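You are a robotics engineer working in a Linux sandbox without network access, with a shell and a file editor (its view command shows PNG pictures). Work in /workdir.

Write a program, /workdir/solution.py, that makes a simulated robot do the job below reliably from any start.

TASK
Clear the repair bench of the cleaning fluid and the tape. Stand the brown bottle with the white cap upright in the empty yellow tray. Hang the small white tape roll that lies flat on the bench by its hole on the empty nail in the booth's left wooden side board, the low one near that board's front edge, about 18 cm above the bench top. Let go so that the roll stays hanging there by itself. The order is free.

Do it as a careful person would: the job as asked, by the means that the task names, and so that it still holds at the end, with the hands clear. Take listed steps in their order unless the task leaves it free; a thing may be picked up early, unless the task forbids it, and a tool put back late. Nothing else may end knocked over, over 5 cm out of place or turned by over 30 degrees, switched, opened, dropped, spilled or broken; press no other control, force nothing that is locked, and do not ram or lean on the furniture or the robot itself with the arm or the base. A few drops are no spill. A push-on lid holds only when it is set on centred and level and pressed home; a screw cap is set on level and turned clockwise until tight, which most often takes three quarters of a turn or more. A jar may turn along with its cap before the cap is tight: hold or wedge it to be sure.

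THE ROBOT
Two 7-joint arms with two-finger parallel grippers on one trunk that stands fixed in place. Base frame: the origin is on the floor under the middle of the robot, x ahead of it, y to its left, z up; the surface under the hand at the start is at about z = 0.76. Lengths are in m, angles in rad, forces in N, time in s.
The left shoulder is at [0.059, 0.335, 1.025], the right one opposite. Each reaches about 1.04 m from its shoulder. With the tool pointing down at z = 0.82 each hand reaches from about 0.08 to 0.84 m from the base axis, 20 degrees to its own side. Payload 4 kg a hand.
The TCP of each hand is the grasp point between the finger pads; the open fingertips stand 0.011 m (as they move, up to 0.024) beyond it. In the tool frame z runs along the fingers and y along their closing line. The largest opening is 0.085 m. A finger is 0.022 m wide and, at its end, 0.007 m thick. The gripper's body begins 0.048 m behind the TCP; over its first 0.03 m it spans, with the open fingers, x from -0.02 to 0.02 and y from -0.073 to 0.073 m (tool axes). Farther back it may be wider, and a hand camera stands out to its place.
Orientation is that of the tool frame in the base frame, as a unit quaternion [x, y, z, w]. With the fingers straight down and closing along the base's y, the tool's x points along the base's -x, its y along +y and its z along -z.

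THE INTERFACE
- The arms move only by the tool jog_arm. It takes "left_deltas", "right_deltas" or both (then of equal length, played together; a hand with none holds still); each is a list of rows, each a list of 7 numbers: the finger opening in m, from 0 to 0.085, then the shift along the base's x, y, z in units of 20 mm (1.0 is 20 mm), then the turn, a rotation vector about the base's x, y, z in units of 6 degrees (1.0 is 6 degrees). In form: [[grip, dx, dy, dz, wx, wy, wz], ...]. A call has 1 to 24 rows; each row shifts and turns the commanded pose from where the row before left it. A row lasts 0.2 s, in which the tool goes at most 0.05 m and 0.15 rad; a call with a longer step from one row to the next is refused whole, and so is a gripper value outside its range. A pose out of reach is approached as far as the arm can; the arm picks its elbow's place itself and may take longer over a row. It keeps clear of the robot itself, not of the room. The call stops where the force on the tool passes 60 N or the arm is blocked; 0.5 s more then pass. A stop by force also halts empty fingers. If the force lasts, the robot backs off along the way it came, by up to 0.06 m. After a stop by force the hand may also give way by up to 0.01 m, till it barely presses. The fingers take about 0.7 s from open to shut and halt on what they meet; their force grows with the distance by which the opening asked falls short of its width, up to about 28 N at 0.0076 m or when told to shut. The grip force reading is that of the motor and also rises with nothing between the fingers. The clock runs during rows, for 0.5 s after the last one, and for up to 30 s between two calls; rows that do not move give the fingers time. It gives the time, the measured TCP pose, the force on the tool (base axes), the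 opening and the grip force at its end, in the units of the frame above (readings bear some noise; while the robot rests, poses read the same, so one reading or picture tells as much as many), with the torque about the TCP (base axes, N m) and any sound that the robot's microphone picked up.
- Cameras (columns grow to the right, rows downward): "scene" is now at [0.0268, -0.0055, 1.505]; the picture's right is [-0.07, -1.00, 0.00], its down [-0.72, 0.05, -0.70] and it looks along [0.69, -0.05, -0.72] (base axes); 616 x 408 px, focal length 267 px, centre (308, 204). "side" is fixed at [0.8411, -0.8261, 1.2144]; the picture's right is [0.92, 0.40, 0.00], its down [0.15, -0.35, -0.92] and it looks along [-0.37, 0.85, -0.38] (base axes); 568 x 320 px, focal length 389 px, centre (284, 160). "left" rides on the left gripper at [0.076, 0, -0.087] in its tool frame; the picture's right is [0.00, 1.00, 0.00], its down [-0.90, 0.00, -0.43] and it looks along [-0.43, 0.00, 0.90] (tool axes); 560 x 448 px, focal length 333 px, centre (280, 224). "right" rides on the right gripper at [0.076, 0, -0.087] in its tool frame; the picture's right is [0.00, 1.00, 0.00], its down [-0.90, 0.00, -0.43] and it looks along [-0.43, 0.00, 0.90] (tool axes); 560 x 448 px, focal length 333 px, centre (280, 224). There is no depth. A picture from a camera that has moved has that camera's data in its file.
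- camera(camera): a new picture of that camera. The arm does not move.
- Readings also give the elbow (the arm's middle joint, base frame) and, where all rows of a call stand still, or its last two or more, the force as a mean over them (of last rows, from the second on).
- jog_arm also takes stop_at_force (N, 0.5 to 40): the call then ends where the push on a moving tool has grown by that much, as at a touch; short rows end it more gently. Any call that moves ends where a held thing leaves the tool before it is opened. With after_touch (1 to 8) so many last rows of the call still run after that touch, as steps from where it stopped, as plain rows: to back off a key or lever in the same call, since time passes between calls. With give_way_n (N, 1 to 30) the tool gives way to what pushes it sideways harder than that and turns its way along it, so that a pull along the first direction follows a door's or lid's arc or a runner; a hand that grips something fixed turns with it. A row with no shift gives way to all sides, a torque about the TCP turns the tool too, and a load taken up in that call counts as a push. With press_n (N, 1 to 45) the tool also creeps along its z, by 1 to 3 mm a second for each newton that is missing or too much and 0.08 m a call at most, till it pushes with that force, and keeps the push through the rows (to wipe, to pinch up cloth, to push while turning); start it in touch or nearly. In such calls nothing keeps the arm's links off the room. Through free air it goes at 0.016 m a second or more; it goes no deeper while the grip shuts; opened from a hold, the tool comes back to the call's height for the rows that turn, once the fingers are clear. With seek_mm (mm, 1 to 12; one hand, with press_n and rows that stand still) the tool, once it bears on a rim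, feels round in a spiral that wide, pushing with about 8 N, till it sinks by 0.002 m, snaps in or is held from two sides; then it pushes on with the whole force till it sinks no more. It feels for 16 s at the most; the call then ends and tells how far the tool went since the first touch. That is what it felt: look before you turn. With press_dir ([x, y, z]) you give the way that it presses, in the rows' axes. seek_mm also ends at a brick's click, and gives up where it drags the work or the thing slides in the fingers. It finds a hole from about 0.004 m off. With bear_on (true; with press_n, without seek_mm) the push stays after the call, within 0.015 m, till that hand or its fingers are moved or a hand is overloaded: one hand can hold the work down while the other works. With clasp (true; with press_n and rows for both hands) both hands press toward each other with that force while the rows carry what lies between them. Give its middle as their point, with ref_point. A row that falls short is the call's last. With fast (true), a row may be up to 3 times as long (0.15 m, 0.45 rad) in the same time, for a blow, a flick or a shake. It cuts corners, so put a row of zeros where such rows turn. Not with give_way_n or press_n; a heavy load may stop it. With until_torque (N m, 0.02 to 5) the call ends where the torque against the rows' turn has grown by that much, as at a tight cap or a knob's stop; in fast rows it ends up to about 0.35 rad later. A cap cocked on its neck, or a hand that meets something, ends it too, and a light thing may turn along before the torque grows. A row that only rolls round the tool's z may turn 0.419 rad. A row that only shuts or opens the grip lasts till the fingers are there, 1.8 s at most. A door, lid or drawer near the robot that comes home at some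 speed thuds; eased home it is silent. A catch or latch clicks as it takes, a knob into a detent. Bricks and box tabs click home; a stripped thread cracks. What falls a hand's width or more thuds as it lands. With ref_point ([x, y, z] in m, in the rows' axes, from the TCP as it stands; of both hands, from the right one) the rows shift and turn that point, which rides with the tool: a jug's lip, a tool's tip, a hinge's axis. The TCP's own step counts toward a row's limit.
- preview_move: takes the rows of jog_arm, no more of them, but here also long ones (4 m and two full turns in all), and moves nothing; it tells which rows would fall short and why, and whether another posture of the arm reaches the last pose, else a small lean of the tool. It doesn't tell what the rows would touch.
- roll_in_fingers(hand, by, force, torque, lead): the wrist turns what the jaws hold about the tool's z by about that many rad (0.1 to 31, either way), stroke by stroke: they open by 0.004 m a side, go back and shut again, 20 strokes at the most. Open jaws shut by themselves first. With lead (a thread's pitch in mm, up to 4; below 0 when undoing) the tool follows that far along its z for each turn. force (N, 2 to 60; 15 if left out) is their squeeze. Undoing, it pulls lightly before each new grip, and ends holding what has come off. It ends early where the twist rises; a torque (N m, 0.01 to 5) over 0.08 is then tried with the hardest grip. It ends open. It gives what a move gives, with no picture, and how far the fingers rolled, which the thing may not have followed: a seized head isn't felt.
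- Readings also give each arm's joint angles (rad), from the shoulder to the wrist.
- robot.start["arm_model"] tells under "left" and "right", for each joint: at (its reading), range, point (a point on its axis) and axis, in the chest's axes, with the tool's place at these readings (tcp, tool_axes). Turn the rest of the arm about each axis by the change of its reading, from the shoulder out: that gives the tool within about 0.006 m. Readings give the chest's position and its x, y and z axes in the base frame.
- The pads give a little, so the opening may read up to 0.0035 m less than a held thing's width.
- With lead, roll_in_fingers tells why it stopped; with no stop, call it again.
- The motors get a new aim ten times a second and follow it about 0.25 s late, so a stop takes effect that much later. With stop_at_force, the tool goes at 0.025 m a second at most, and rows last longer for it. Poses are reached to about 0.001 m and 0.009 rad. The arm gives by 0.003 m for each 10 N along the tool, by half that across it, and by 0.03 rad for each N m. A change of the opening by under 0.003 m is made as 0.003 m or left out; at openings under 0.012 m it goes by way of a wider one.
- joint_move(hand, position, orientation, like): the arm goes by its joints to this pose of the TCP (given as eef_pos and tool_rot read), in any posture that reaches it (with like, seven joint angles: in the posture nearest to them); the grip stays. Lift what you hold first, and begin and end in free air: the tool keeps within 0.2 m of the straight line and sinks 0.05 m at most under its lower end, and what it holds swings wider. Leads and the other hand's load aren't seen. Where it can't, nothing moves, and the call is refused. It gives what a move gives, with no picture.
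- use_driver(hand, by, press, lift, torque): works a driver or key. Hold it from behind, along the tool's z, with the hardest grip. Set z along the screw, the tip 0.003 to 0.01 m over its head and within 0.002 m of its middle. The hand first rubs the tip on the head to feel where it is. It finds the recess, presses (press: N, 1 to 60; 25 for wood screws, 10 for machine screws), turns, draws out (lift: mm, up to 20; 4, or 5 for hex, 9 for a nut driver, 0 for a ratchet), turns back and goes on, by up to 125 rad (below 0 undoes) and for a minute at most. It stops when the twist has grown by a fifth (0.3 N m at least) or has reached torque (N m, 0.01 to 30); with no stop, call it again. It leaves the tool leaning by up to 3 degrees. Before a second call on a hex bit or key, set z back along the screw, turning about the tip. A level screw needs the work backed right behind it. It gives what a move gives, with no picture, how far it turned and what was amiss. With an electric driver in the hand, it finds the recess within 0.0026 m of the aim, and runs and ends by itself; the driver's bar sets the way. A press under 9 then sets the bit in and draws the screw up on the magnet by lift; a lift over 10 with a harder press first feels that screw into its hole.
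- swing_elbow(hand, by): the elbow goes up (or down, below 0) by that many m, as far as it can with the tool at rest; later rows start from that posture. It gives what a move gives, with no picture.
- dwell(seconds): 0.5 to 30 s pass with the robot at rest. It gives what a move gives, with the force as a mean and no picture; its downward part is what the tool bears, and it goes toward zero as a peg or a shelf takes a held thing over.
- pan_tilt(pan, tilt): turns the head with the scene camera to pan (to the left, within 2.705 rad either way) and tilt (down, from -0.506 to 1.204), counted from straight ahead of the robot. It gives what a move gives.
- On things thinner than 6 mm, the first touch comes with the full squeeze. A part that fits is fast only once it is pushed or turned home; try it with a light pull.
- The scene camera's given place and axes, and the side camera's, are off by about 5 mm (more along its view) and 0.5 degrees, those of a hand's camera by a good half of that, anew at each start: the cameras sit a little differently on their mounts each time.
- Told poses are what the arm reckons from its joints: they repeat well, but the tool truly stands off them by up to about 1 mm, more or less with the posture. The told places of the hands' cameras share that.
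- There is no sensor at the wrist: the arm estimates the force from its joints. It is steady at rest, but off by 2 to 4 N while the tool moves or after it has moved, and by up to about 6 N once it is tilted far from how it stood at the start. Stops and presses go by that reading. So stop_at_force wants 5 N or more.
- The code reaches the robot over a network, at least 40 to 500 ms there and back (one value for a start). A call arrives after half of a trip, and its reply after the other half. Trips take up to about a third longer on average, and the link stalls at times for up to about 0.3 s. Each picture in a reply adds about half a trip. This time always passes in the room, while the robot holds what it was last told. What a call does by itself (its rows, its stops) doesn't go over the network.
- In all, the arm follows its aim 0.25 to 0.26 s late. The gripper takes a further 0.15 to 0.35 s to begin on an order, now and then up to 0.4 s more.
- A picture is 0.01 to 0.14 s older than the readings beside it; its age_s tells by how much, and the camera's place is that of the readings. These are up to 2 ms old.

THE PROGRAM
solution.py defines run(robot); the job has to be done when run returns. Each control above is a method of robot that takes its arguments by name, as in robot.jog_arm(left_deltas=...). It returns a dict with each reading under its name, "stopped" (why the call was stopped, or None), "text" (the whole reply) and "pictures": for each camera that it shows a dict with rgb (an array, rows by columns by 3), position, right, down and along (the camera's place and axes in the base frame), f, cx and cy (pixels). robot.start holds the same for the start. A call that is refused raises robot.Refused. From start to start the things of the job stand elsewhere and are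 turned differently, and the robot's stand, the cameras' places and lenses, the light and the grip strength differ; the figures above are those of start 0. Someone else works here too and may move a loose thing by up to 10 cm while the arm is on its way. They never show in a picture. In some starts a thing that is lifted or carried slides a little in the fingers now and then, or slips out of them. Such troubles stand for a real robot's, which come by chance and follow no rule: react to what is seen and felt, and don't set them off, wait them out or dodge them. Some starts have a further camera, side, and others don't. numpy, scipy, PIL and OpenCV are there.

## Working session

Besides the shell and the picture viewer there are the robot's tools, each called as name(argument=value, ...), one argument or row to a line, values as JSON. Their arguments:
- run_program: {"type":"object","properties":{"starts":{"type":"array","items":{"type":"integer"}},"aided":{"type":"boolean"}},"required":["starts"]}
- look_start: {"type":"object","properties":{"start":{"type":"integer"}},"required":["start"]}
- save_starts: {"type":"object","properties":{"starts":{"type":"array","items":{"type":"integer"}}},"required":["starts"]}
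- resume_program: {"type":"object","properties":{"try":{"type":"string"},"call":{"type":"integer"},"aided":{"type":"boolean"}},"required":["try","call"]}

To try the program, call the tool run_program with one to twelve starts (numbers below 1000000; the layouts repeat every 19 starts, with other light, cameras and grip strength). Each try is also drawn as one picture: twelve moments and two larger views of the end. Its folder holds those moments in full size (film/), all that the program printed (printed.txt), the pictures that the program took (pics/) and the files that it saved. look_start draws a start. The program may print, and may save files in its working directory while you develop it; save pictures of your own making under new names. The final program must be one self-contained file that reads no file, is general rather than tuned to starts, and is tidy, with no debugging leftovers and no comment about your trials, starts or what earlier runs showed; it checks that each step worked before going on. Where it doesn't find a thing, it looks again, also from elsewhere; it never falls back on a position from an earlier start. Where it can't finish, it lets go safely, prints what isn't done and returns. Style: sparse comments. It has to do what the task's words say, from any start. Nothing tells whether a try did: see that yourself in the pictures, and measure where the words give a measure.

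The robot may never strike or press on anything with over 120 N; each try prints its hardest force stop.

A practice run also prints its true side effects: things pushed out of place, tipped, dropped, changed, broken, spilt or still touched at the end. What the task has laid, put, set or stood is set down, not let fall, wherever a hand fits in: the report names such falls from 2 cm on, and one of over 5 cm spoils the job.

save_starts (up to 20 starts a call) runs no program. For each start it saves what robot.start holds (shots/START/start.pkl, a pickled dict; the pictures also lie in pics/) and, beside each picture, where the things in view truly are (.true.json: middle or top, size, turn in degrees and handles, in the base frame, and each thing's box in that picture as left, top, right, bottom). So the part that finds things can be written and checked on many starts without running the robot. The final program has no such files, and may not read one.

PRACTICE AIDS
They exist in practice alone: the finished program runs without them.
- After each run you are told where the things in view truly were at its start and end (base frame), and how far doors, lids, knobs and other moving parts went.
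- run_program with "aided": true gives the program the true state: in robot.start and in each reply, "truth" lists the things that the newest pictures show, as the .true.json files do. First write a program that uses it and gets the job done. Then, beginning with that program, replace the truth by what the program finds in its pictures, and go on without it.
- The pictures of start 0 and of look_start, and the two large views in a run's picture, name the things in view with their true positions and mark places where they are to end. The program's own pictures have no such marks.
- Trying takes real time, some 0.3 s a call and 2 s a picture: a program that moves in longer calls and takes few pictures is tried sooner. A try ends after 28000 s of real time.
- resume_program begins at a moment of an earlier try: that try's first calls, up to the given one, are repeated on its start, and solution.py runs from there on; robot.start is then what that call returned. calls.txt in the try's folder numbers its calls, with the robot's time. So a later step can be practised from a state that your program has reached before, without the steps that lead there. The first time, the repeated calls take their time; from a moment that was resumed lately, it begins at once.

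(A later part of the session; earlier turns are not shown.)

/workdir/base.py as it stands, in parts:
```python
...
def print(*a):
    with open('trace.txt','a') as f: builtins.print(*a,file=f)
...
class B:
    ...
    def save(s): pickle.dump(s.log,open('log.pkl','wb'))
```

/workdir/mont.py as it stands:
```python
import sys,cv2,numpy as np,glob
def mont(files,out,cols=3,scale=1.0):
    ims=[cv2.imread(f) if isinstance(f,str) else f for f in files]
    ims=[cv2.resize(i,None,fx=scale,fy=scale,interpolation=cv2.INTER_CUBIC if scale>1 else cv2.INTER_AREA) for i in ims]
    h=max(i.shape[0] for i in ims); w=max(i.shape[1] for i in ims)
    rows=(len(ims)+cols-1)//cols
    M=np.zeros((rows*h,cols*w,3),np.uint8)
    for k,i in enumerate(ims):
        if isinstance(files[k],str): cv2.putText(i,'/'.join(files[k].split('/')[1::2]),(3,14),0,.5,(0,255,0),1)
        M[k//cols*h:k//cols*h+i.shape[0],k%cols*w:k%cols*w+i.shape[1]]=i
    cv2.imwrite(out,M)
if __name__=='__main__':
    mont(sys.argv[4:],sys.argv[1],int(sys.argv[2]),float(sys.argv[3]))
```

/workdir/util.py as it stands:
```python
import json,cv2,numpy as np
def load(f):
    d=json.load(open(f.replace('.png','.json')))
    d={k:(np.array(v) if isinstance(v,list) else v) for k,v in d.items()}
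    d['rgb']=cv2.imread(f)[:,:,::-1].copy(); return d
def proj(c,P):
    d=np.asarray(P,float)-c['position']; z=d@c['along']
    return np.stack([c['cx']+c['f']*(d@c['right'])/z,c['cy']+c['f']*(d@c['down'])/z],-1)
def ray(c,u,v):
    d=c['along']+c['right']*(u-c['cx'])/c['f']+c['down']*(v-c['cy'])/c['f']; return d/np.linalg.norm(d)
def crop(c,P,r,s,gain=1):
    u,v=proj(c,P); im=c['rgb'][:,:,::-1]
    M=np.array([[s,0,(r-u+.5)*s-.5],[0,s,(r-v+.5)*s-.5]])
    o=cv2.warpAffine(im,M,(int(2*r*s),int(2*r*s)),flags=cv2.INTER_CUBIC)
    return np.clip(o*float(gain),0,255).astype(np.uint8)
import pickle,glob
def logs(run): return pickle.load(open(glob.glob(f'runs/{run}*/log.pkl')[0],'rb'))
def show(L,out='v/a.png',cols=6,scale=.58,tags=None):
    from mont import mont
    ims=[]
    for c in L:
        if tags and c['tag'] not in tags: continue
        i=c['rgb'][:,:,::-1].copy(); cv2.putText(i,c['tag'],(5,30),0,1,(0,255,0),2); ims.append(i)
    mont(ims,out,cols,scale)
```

View /workdir/v/a.png

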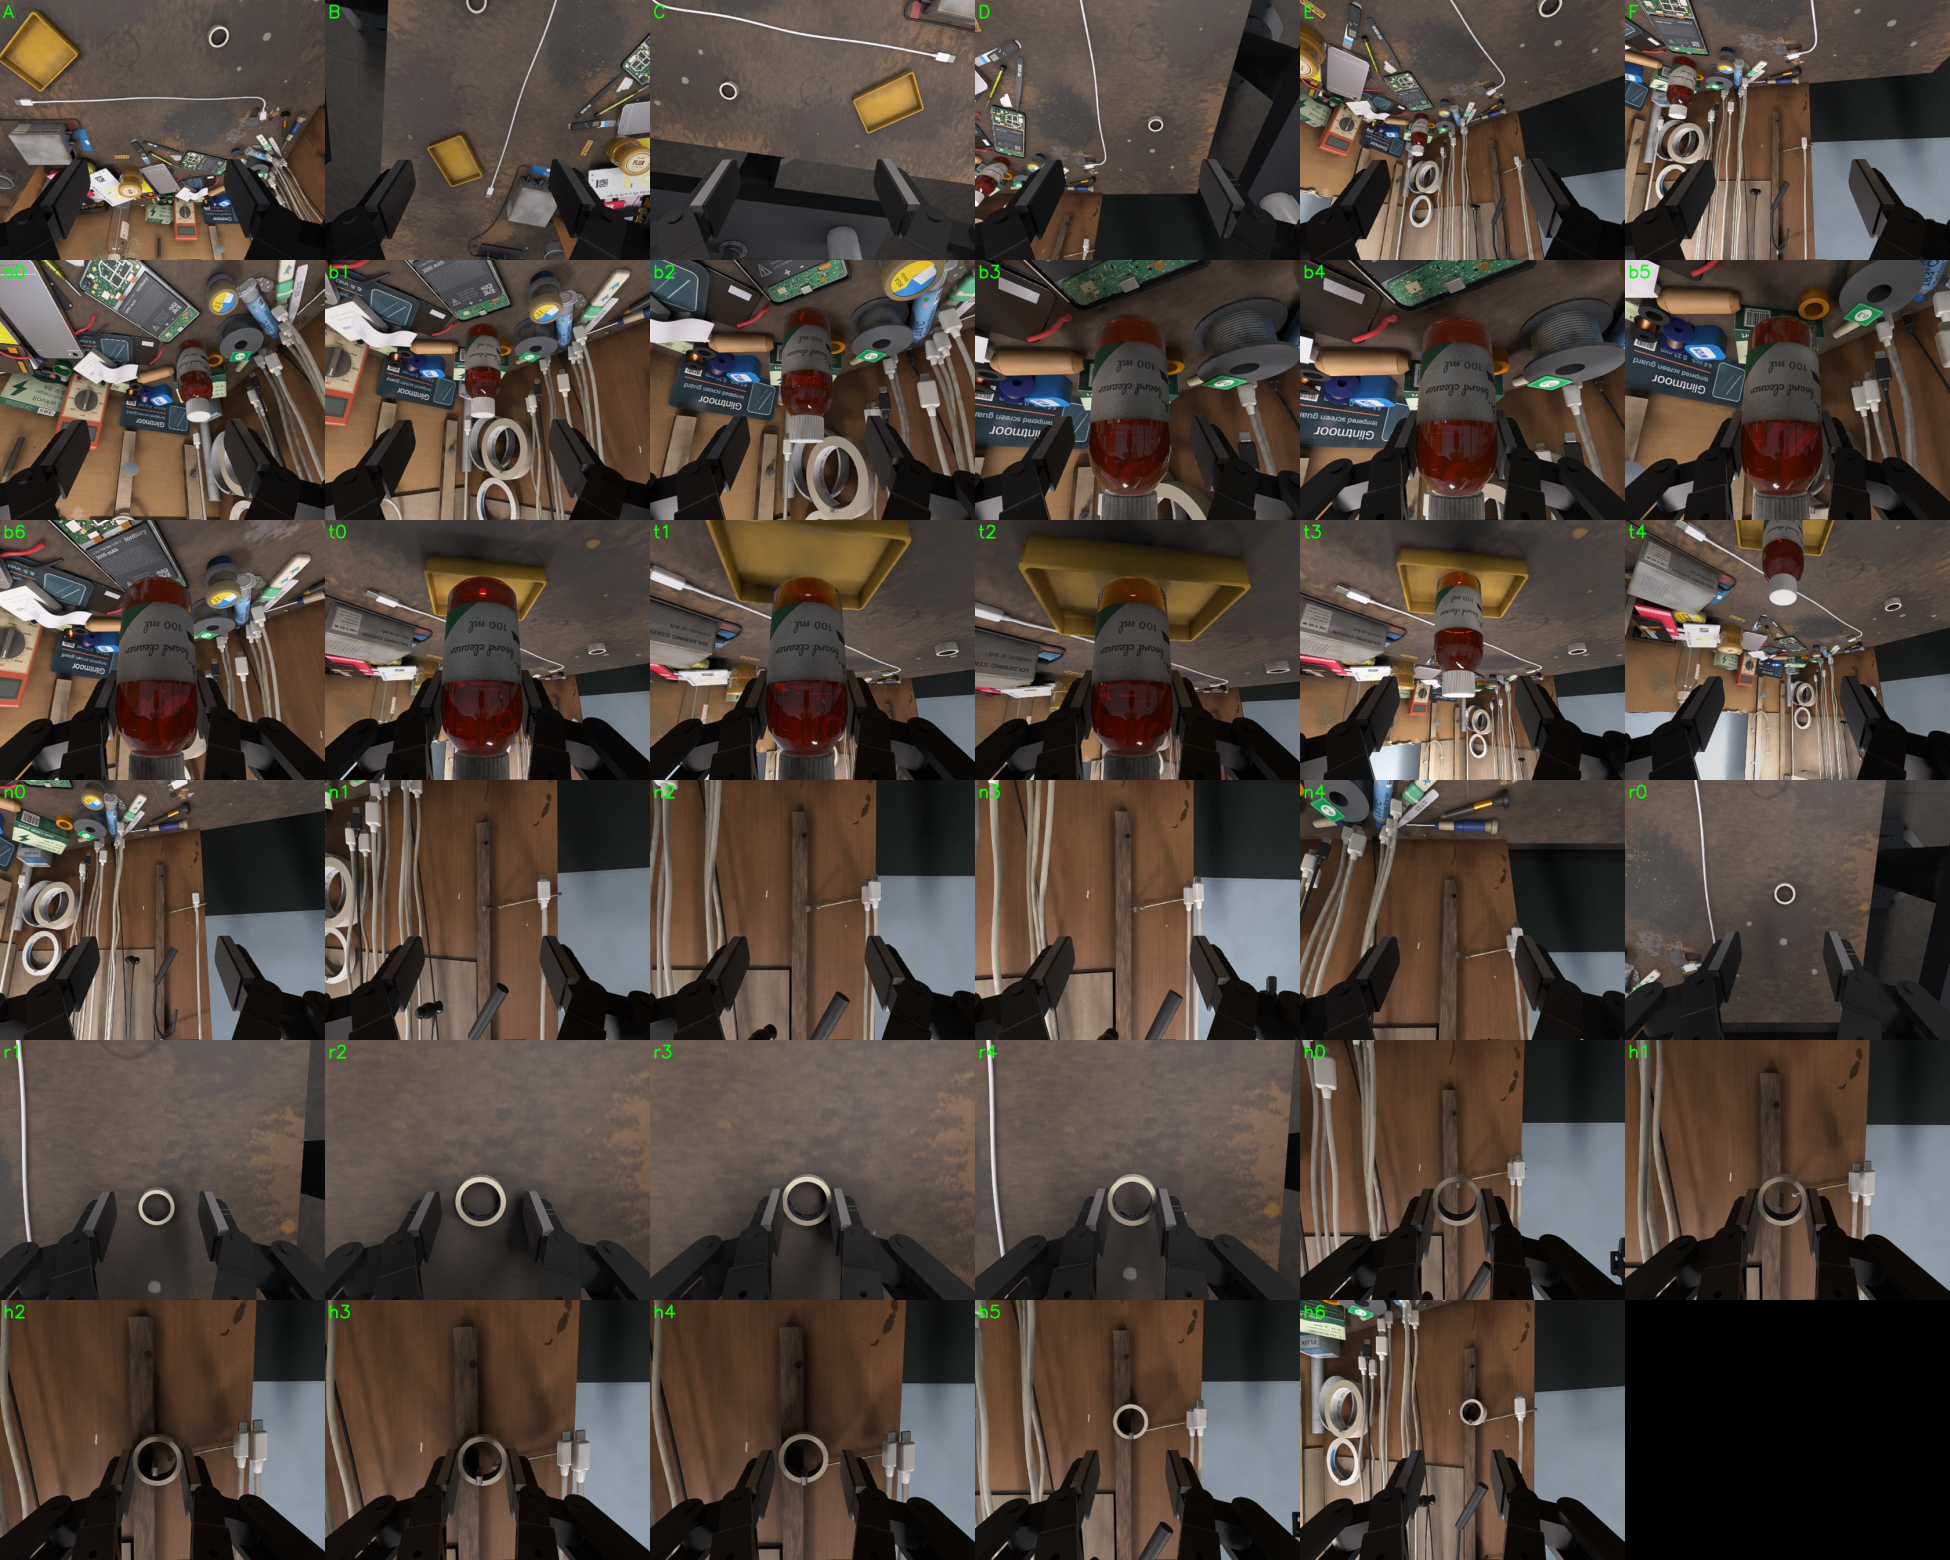

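```bash
cd /workdir; sed -i "s#def logs(run): .*#def logs(run): return pickle.load(open(sorted(glob.glob(f'runs/{run}/log.pkl')+glob.glob(f'runs/{run}_*/log.pkl'))[0],'rb'))#" util.py
cat > p_core.py <<'EOF'
"""Stands the cleaning-fluid bottle in the yellow tray and hangs the tape roll on its nail."""
import cv2
import numpy as np
from scipy import ndimage, optimize, sparse
from scipy.spatial.transform import Rotation

UP = np.array([0.0, 0.0, 1.0])
BENCH_GUESS = 0.76
BOTTLE_R, BOTTLE_H, CAP_R, CAP_H = 0.024, 0.119, 0.0145, 0.020
ROLL_R, HOLE_R, ROLL_H = 0.016, 0.0125, 0.014
TRAY_HALF, TRAY_H, TRAY_FLOOR = np.array([0.057, 0.039]), 0.020, 0.003
NAIL_HEIGHT = 0.18


def unit(v):
    v = np.asarray(v, float)
    return v / np.linalg.norm(v, axis=-1, keepdims=True)


def heading(deg):
    a = np.radians(deg)
    return np.array([np.cos(a), np.sin(a), 0.0])


def bearing(v):
    return float(np.degrees(np.arctan2(v[1], v[0])))


def aim(azimuth, pitch):
    """Tool axes that point along the azimuth, pitched down, with the camera underneath."""
    ahead, p = heading(azimuth), np.radians(pitch)
    z = ahead * np.cos(p) - UP * np.sin(p)
    x = -ahead * np.sin(p) - UP * np.cos(p)
    return np.column_stack([x, np.cross(z, x), z])


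def tip_reach(width):
    """How far the fingertips stand beyond the TCP at this opening."""
    return np.sqrt(0.0572 ** 2 - (width / 2 - 0.005) ** 2) - 0.0322


def grid(*axes):
    return np.stack(np.meshgrid(*axes, indexing="ij"), -1)


def ramp(x, low, high):
    return np.clip((x - low) / (high - low), 0, 1)


class View:
    """A picture with its camera's geometry; mount is a correction in the tool's axes."""

    def __init__(self, picture, tool=None, width=0.085):
        self.rgb = np.asarray(picture["rgb"])
        self.f, self.centre = picture["f"], np.array([picture["cx"], picture["cy"]]) - 0.5
        axes = np.column_stack([picture[k] for k in ("right", "down", "along")])
        self.told = np.array(picture["position"], float), Rotation.from_matrix(axes).as_matrix()
        self.tool, self.width = tool, width
        self.origin, self.axes = self.told
        self.clear = np.ones(self.rgb.shape[:2], np.float32)
        if tool is not None:
            self.hide_fingers()

    def remount(self, mount):
        R = self.tool[1]
        self.origin = self.told[0] + R @ mount[:3]
        self.axes = Rotation.from_rotvec(R @ mount[3:]).as_matrix() @ self.told[1]

    def hide(self, points, margin=0):
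        hull = cv2.convexHull(np.clip(self.project(points), -5e3, 5e3).astype(np.int32))
        cv2.fillConvexPoly(self.clear, hull, 0)
        if margin:
            cv2.polylines(self.clear, [hull], True, 0, 2 * margin)

    def hide_fingers(self, slack=0.004):
        p, R = self.tool
        self.clear[:] = 1
        inner, tip = self.width / 2 - slack, tip_reach(self.width) + slack
        for side in (-1, 1):
            pad = grid([-0.011 - slack, 0.011 + slack], [inner, inner + 0.008 + 2 * slack], [tip - 0.045, tip])
            link = np.vstack([grid([-0.02, 0.02], [inner, inner + 0.03], [tip - 0.04]).reshape(-1, 3),
                              grid([-0.02, 0.02], [0.01, 0.08], [-0.06]).reshape(-1, 3)])
            for part in (pad.reshape(-1, 3), link):
                self.hide(p + (part * [1, side, 1]) @ R.T)

    def project(self, points):
        q = (np.asarray(points) - self.origin) @ self.axes
        return self.centre + self.f * q[..., :2] / np.maximum(q[..., 2:], 1e-4)

    def rays(self, pixels):
        q = (np.asarray(pixels, float) - self.centre) / self.f
        return unit(np.concatenate([q, np.ones_like(q[..., :1])], -1) @ self.axes.T)

    def on_plane(self, pixels, point, normal=UP):
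        d = self.rays(pixels)
        return self.origin + d * ((point - self.origin) @ normal / (d @ normal))[..., None]

    def sample(self, image, points):
        """The image's values at these 3-D points; 0 outside the picture."""
        uv = np.clip(self.project(points), -9, 9999).astype(np.float32)
        count = uv.size // 2
        flat = np.resize(uv, (-(-count // 512), 512, 2))
        out = cv2.remap(image, flat, None, cv2.INTER_LINEAR, borderMode=cv2.BORDER_CONSTANT)
        return out.reshape((-1,) + image.shape[2:])[:count].reshape(uv.shape[:-1] + image.shape[2:])


def triangulate(origins, rays, index):
    """The points nearest to the rays that share an index, and each ray's angular miss."""
    across = np.eye(3) - rays[:, :, None] * rays[:, None, :]
    A = np.tile(1e-9 * np.eye(3), (index.max() + 1, 1, 1))
    b = np.zeros((len(A), 3, 1))
    np.add.at(A, index, across)
    np.add.at(b, index, across @ origins[:, :, None])
    points = np.linalg.solve(A, b)[..., 0]
    return points, unit(points[index] - origins) - rays


def track_features(views):
    """Features seen in several views, as arrays of view number, pixel and track number."""
    sift, found = cv2.SIFT_create(2500, contrastThreshold=0.015), []
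    for v in views:
        grey = cv2.cvtColor(v.rgb, cv2.COLOR_RGB2GRAY)
        grey = cv2.createCLAHE(2.0, (4, 4)).apply(grey)
        keys, marks = sift.detectAndCompute(grey, (v.clear > 0).astype(np.uint8))
        found.append((np.array([k.pt for k in keys]).reshape(-1, 2) - 0.25, marks))
    first = np.cumsum([0] + [len(px) for px, _ in found])
    links = []
    for i, a in enumerate(views):
        for j, b in enumerate(views[:i]):
            if min(len(found[i][0]), len(found[j][0])) < 2 or np.linalg.norm(a.origin - b.origin) < 0.04:
                continue
            pairs = cv2.BFMatcher().knnMatch(found[i][1], found[j][1], 2)
            m = np.array([(p.queryIdx, p.trainIdx) for p, q in pairs if p.distance < 0.8 * q.distance])
            if len(m):
                rays = np.vstack([a.rays(found[i][0][m[:, 0]]), b.rays(found[j][0][m[:, 1]])])
                origins = np.repeat([a.origin, b.origin], len(m), 0)
                _, miss = triangulate(origins, rays, np.tile(np.arange(len(m)), 2))
                good = np.linalg.norm(miss, axis=1).reshape(2, -1).max(0) < 0.025
                links.append(m[good] + first[[i, j]])
    links = np.vstack(links)
    graph = sparse.coo_matrix((np.ones(len(links)), links.T), (first[-1], first[-1]))
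    track = sparse.csgraph.connected_components(graph, directed=False)[1]
    used = np.unique(links)
    owner = np.repeat(np.arange(len(views)), np.diff(first))
    return owner[used], np.vstack([px for px, _ in found])[used], track[used]


def calibrate(views):
    """Finds how the hand camera really sits on its mount, and the features' places."""
    owner, pixels, track = track_features(views)
    spread = np.array([0.003] * 3 + [0.005] * 3)

    def solve(mount):
        origins, rays = np.empty((len(owner), 3)), np.empty((len(owner), 3))
        for k, v in enumerate(views):
            v.remount(mount)
            origins[owner == k], rays[owner == k] = v.origin, v.rays(pixels[owner == k])
        points, miss = triangulate(origins, rays, track)
        return points, miss * views[0].f

    x = np.zeros(6)
    for gate in (12.0, 3.0, 1.5):
        track = np.unique(track, return_inverse=True)[1]
        miss = np.linalg.norm(solve(x * spread)[1], axis=1)
        keep = ~np.isin(track, track[miss > gate])
        owner, pixels = owner[keep], pixels[keep]
        track = np.unique(track[keep], return_inverse=True)[1]
        x = optimize.least_squares(lambda x: np.append(solve(x * spread)[1], x), x,
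                                   loss="cauchy", f_scale=gate / 3, max_nfev=25).x
    return x * spread, solve(x * spread)[0]


def bench_height(points):
    z = points[np.abs(points[:, 2] - BENCH_GUESS) < 0.04, 2]
    if len(z) < 20:
        return BENCH_GUESS
    peak = z[np.argmax((np.abs(z[:, None] - z) < 0.0015).sum(1))]
    return float(np.median(z[np.abs(z - peak) < 0.003]))
EOF
cat > t_cal.py <<'EOF'
from util import *; from p_core import *; import time
np.set_printoptions(precision=1,suppress=True,linewidth=150)
RUNS=sorted(glob.glob('runs/00[34]_*'))
def V(c): return View(c,c['pose'],c['width'])
if __name__=='__main__':
  for r in RUNS:
    L=logs(r[5:]); T={c['tag']:c for c in L if c['cam']=='right'}
    out=[]
    for tags in ('A B C D E F'.split(),'A B C D E F b0 b1 b2 n0 n1 n2 n3 n4 r0'.split()):
        t=time.time(); m,P=calibrate([V(T[k]) for k in tags]); out+=[m*1e3,len(P),'%.4f'%bench_height(P),'%.1fs'%(time.time()-t)]
    print(r[5:],*out)
EOF
python3 t_cal.py
```

```text
003_start0 [-1.2  2.7  0.4 -6.2 -2.6  0.8] 1232 0.7614 1.8s [-1.4  2.2 -0.2 -7.3 -0.8 -0.4] 2352 0.7598 7.8s
004_start1 [ 0.4 -1.8 -0.4  1.3  3.7 -1.7] 691 0.7591 1.8s [-0.6 -0.8 -0.6  3.6  5.5 -0. ] 1599 0.7605 7.0s
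004_start10 [ 0.2  1.7  4.5 -1.8 -1.4 -4.6] 1098 0.7579 1.8s [-0.4  2.2  4.  -0.6 -0.9 -4.7] 2014 0.7591 6.2s
004_start11 [ 1.1 -1.3  0.8 -2.1 -6.8 -1.6] 816 0.7553 1.8s [-0.8 -1.8 -1.3 -3.3 -3.2 -1.6] 1874 0.7583 7.2s
004_start13 [-3.5  0.8 -1.3  5.6 -0.7 -7. ] 629 0.7592 1.9s [-3.8  0.3  0.6  4.4 -1.  -5.3] 1611 0.7600 10.1s
004_start17 [ 2.  -0.4 -6.4 -2.7 -0.1 -4.6] 1315 0.7603 2.4s [ 1.3 -0.1 -6.9 -2.   1.5 -4.3] 2838 0.7609 8.1s
004_start2 [-1.  -3.2  2.2 -1.7  2.8 -3.6] 644 0.7603 2.0s [-1.5 -3.   1.9 -1.4  2.9 -3.4] 1415 0.7619 9.2s
004_start4 [ 0.1  1.1 -3.3  4.3 -2.8  1.6] 477 0.7617 1.3s [ 0.8  0.1 -3.3  2.6 -3.9  0.4] 1208 0.7611 9.7s
004_start5 [-3.  -2.   0.9  0.8  0.4  2.9] 1246 0.7615 2.1s [-2.4 -2.6  1.6 -0.5 -0.2  1.1] 2887 0.7602 11.1s
004_start7 [ 5.5 -2.6 -1.8  5.3 -0.4 -2.3] 773 0.7574 2.2s [ 5.  -2.6 -1.6  5.2 -0.9 -0.7] 2132 0.7595 10.4s
004_start9 [ 1.1 -2.9 -1.9  3.9 -3.5 -0.7] 569 0.7609 2.1s [ 0.7 -3.6 -2.4  2.3 -2.4 -1.3] 1378 0.7609 8.6s
```

```bash
cd /workdir; cat > data.py <<'EOF'
from util import *; import p_core; from p_core import *; import os
np.set_printoptions(precision=4,suppress=True,linewidth=170)
from mont import mont
def V(c): return View(c,c['pose'],c['width'])
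def get(r,tags='A B C D E F b0 b1 b2 n0 n1 n2 n3 n4 r0'):
    L=logs(r); T={}
    f=f'v/mount_{r}.npy'
    for c in L:
        if c['cam']=='right':
            v=V(c); v.truth=c['truth']; T[c['tag']]=v
    if not os.path.exists(f): np.save(f,calibrate([T[k] for k in tags.split()])[0])
    m=np.load(f)
    for v in T.values(): v.remount(m)
    return T
RUNS=[r[5:] for r in sorted(glob.glob('runs/00[34]_*'))]
EOF
python3 -c "
from data import *
ims=[]
for r in RUNS:
    T=get(r); n=T['n1'].truth['paper tape roll nail']['p']; col=[]
    for k in 'n0 n1 n2 n3 n4'.split():
        v=T[k]; G=grid(np.arange(.02,-.02,-.00025),np.arange(-.02,.02,.00025))
        P=n+G[...,1:]*[1,0,0]+G[...,:1]*[0,0,1]+[0,-.009,-.002]
        o=v.sample(v.rgb,P)[:,:,::-1].astype(float); o=np.clip(o*110/np.median(o[...,2]),0,255).astype(np.uint8)
        cv2.circle(o,(80,80),1,(0,255,0),-1); col.append(o)
    ims.append(np.vstack(col))
cv2.imwrite('v/a.png',np.hstack(ims))
"
```

```text
(no output)
```

View /workdir/v/a.png

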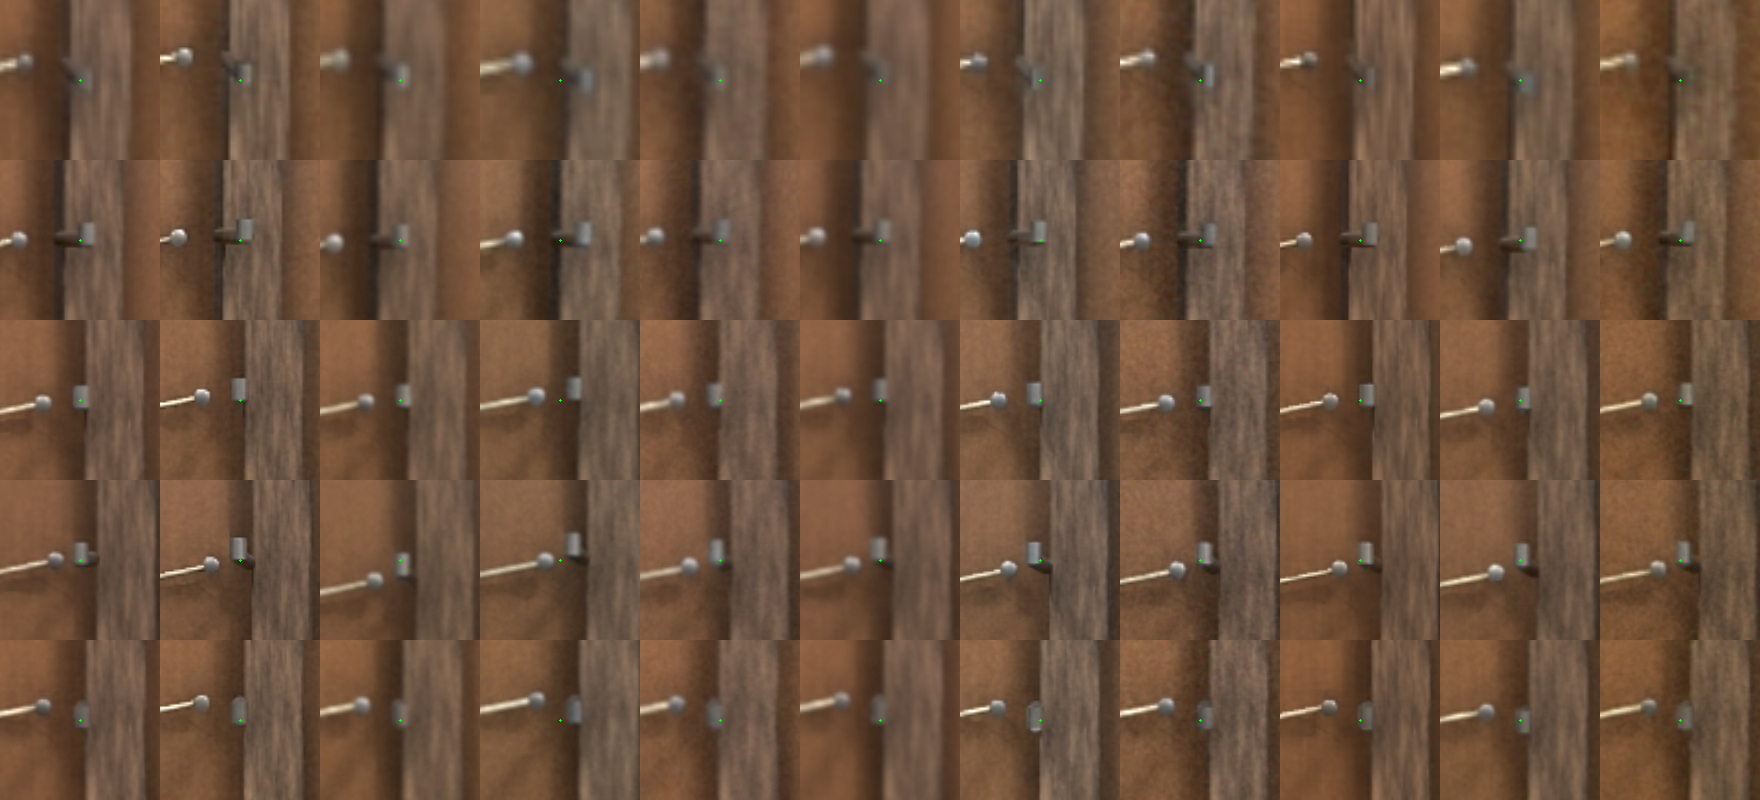

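```bash
cd /workdir; python3 -c "
from data import *
np.set_printoptions(precision=0,suppress=True,linewidth=170)
ims=[]
for r in RUNS:
    T=get(r); s=r+' '
    for name,ks in (('solvent bottle','b4 b6 t0 t1'),('paper tape roll','r3 h0 h1')):
      for k in ks.split():
        v=T[k]; t=v.truth[name]; q=(t['p']-v.tool[0])@v.tool[1]*1e3
        s+=f'{q}/{t[\"tilt\"]} ' if np.linalg.norm(q)<35 else '- '
    print(s)
for r in ['004_start1','004_start2','004_start7','004_start13']:
    T=get(r)
    ims+=[T[k].rgb[:,:,::-1].copy() for k in 'E b0 b2 t0 t1'.split()]
mont(ims,'v/a.png',5,.62)
"
```

```text
003_start0 [ 9.  1. 13.]/0 [ 8.  0. 13.]/0 [ 9.  0. 14.]/0 [ 8. -0. 13.]/0 [ 0.  1. 23.]/1 [ 2.  0. 23.]/90 [ 1.  1. 23.]/90 
004_start1 [ 5. -0. 11.]/0 [ 5. -0. 12.]/0 [ 5.  0. 11.]/0 [ 5. -0. 12.]/0 [ 1.  0. 23.]/0 - - 
004_start10 [6. 0. 9.]/0 - - - - - - 
004_start11 [ 6.  4. 10.]/0 - - - [ 1.  1. 23.]/0 [ 2.  3. 24.]/89 [ 2.  3. 25.]/89 
004_start13 [ 5. -0. 11.]/0 [ 5. -0. 11.]/0 [ 7. -0. 10.]/1 [ 7.  0. 10.]/1 [-9.  0. 19.]/0 [-9. -0. 20.]/90 [-8. -1. 19.]/90 
004_start17 [ 6.  1. 11.]/0 [ 5. -0. 12.]/0 [ 6. -1. 12.]/1 [ 6.  0. 11.]/0 [ 1.  0. 23.]/0 [ 2.  0. 23.]/90 [ 1. -1. 22.]/90 
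004_start2 [ 6.  0. 10.]/0 [ 6. -1. 10.]/0 [ 7. -1. 10.]/0 [ 7. -1.  9.]/0 [ 1. -0. 24.]/0 - - 
004_start4 [ 4. -0. 11.]/0 [ 4.  0. 11.]/0 [ 5. -0. 12.]/0 [ 4. -1. 11.]/0 [ 1. -0. 24.]/1 [ 1.  0. 23.]/89 [ 1. -0. 23.]/90 
004_start5 [ 5. -0. 11.]/0 - - - [ 1.  0. 22.]/0 [ 2.  1. 20.]/87 [ 2. -0. 20.]/87 
004_start7 [ 5.  0. 11.]/0 [ 5. -0. 10.]/0 [ 6. -0. 10.]/0 [ 5.  1. 11.]/1 [ 1. -0. 23.]/0 [ 1.  0. 22.]/89 [-0. -1. 22.]/89 
004_start9 [ 5.  0. 11.]/0 - - - [ 1.  0. 23.]/0 [ 2. -0. 20.]/86 [ 2.  0. 20.]/85 
```

View /workdir/v/a.png

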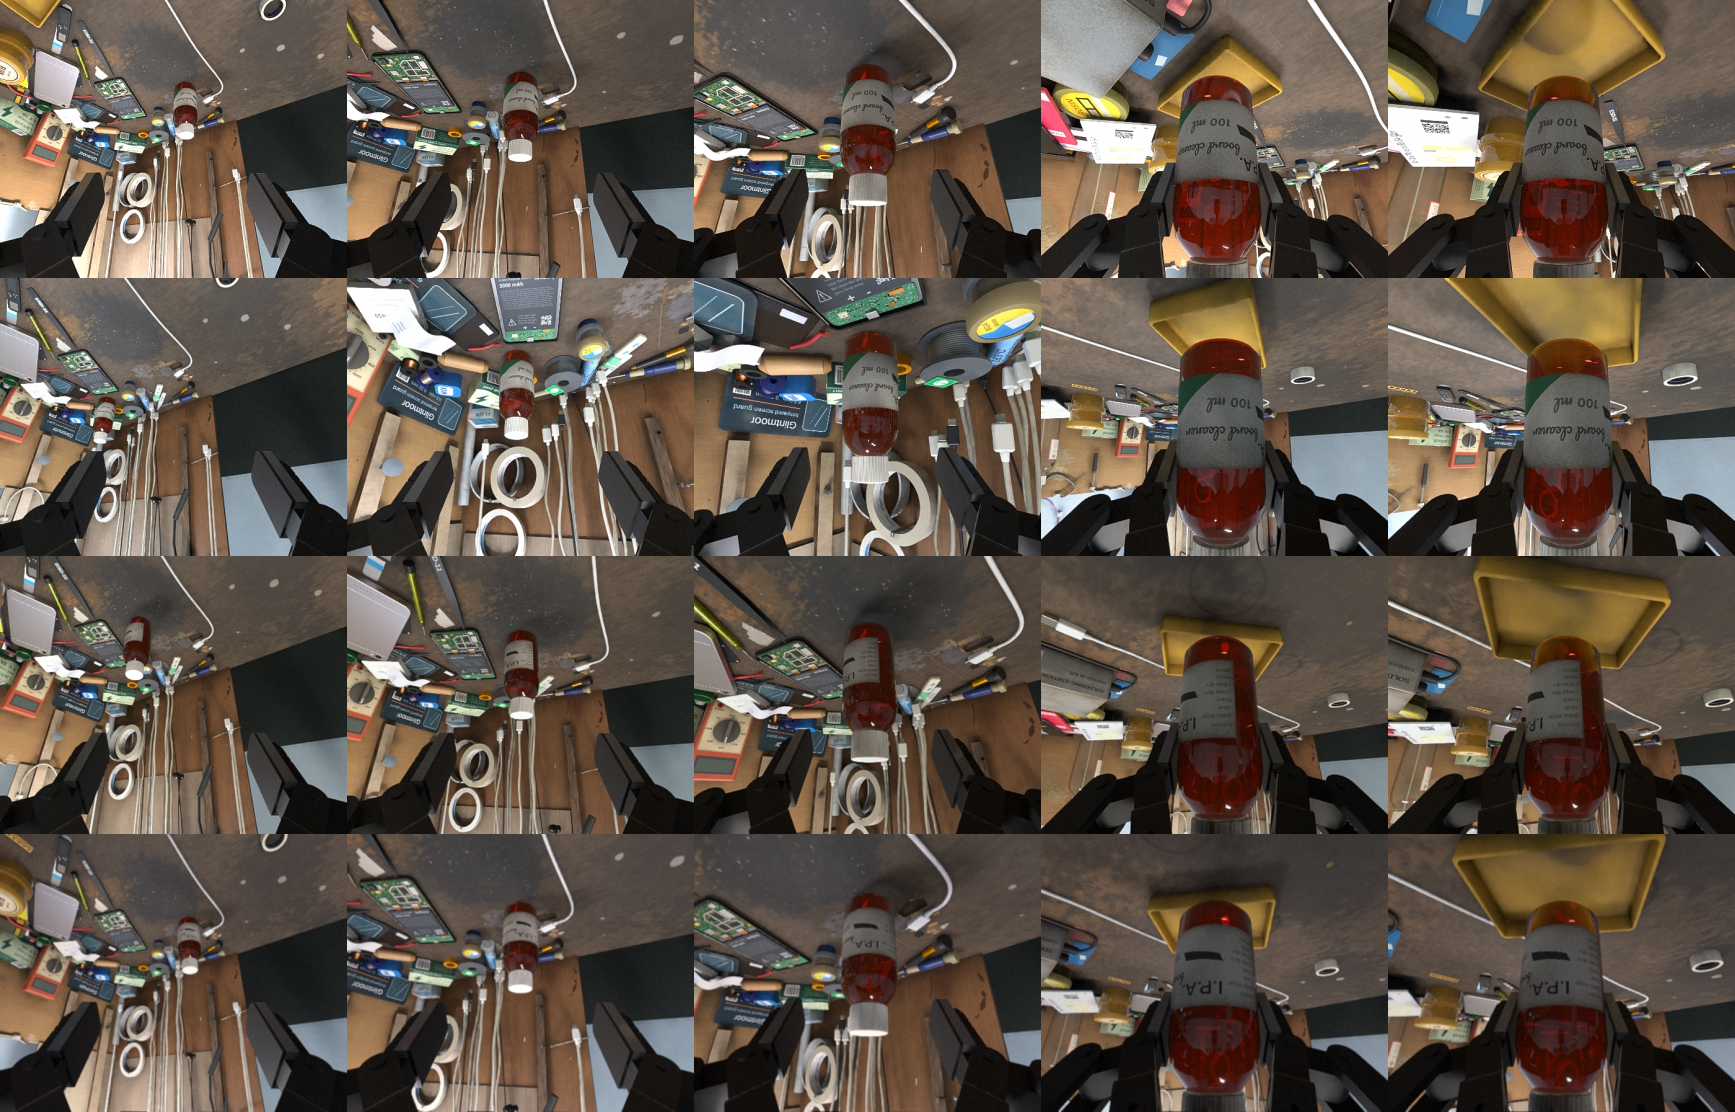

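```bash
cd /workdir; python3 -c "
from data import *
np.set_printoptions(precision=2,suppress=True,linewidth=170)
def st(v,P):
    x=np.median(v.sample(v.rgb,P).reshape(-1,3).astype(float),0)+4; return '%3d %5.2f %5.2f |'%(x[1],np.log(x[0]/x[1]),np.log(x[1]/x[2]))
print('shoulder E | shoulder b2| cap E | cap b2| tray B| roll r1| board F| bench')
for r in RUNS:
    T=get(r); t=T['A'].truth; b=t['solvent bottle']['p']*[1,1,0]+[0,0,.76]; G=np.random.RandomState(0).uniform(-1,1,(50,3))
    ring=np.array([heading(a) for a in range(0,360,10)])
    print(r[4:].ljust(8),st(T['E'],b+[0,0,.072]+G*.008),st(T['b2'],b+[0,0,.075]+G*.008),st(T['E'],b+[0,0,.112]+G*.004),st(T['b2'],b+[0,0,.11]+G*.004),st(T['B'],t['yellow parts tray']['p']+G*[.02,.02,0]),st(T['r1'],T['r1'].truth['paper tape roll']['p']+[0,0,.007]+ring*.0143),st(T['F'],t['paper tape roll nail']['p']+[-.04,.015,-.08]+G*[.02,0,.03]),st(T['A'],t['paper tape roll']['p']+G*[.05,.05,0]))
T=get('003_start0'); t=T['A'].truth; ims=[]
b=t['solvent bottle']['p']*[1,1,0]+[0,0,.76]
def gridim(v,o,e1,e2,r1,r2,s=.00025,gain=1.5):
    G=grid(np.arange(r2[1],r2[0],-s),np.arange(r1[0],r1[1],s)); im=np.clip(v.sample(v.rgb,o+G[...,1:]*e1+G[...,:1]*e2)[:,:,::-1]*gain,0,255).astype(np.uint8)
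    for a in np.arange(-.1,.15,.01):
        for c in np.arange(-.1,.15,.01): cv2.circle(im,(int(round((a-r1[0])/s)),int(round((r2[1]-c)/s))),1,(0,255,0) if abs(a)>1e-6 and abs(c)>1e-6 else (255,0,0),-1)
    return im
for k in ('b2','b3'): ims.append(gridim(T[k],b,heading(-45),UP,(-.04,.04),(-.02,.13)))
tr=t['yellow parts tray']
ims.append(gridim(T['C'],tr['p']*[1,1,0]+[0,0,.78],heading(tr['yaw']+90),heading(tr['yaw']),(-.05,.05),(-.07,.07),gain=1.))
ims.append(gridim(T['r2'],t['paper tape roll']['p']+[0,0,.007],heading(0),heading(90),(-.02,.02),(-.03,.03),.0001,1.))
cv2.imwrite('v/a.png',np.hstack([np.pad(i,((0,610-len(i)),(0,0),(0,0))) for i in ims]))
"
```

```text
shoulder E | shoulder b2| cap E | cap b2| tray B| roll r1| board F| bench
start0    32  1.02  0.12 |  28  0.87  0.13 | 200  0.03  0.01 | 121  0.04  0.04 | 131  0.25  0.81 | 194  0.06  0.11 |  75  0.35  0.37 |  78  0.10  0.07 |
start1    50  0.86  0.09 |  42  0.69  0.07 | 259  0.00  0.01 | 132  0.04  0.07 | 183  0.25  0.89 | 255  0.01  0.11 |  93  0.35  0.36 |  91  0.07  0.09 |
start10   41  0.96  0.14 |  32  0.76  0.10 | 231  0.02  0.03 | 155  0.03  0.05 | 174  0.23  0.73 | 209  0.05  0.13 |  87  0.36  0.39 |  76  0.09  0.09 |
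start11   29  0.62  0.05 |  25  0.67  0.00 | 227 -0.00 -0.00 |  94  0.00  0.02 | 135  0.22  0.90 | 153  0.01  0.08 |  68  0.32  0.37 |  60  0.06  0.04 |
start13   39  0.77  0.05 |  37  0.69  0.04 | 230  0.03  0.01 | 115  0.03  0.03 | 166  0.24  0.70 |  54  0.09  0.02 |  69  0.37  0.36 |  70  0.10  0.04 |
start17   40  0.59  0.12 |  40  0.63  0.06 | 258  0.00  0.01 | 132  0.05  0.06 | 168  0.27  0.89 | 195  0.06  0.11 |  85  0.37  0.37 |  77  0.09  0.05 |
start2    47  0.91  0.09 |  44  0.59  0.05 | 257 -0.01 -0.00 | 208  0.00  0.03 | 205  0.20  0.79 | 152  0.00  0.05 |  91  0.32  0.35 |  86  0.05  0.04 |
start4    35  0.65  0.06 |  36  0.58  0.07 | 236 -0.01  0.00 | 106  0.03  0.06 | 157  0.23  0.75 |  87  0.10  0.10 |  72  0.34  0.34 |  75  0.08  0.05 |
start5    43  0.62  0.12 |  39  0.71  0.09 | 257  0.01  0.02 | 129  0.08  0.10 |  31  0.06  0.05 | 223  0.05  0.15 |  95  0.38  0.43 |  91  0.12  0.10 |
start7    39  0.59  0.09 |  33  0.69  0.10 | 259  0.00  0.00 | 114  0.05  0.09 | 156  0.23  0.79 | 155  0.04  0.12 |  70  0.37  0.39 |  72  0.07  0.09 |
start9    41  0.94  0.25 |  35  0.89  0.15 | 251  0.01  0.03 | 134  0.07  0.13 | 169  0.26  0.87 | 188  0.07  0.18 |  78  0.37  0.44 |   4  0.00  0.00 |
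```

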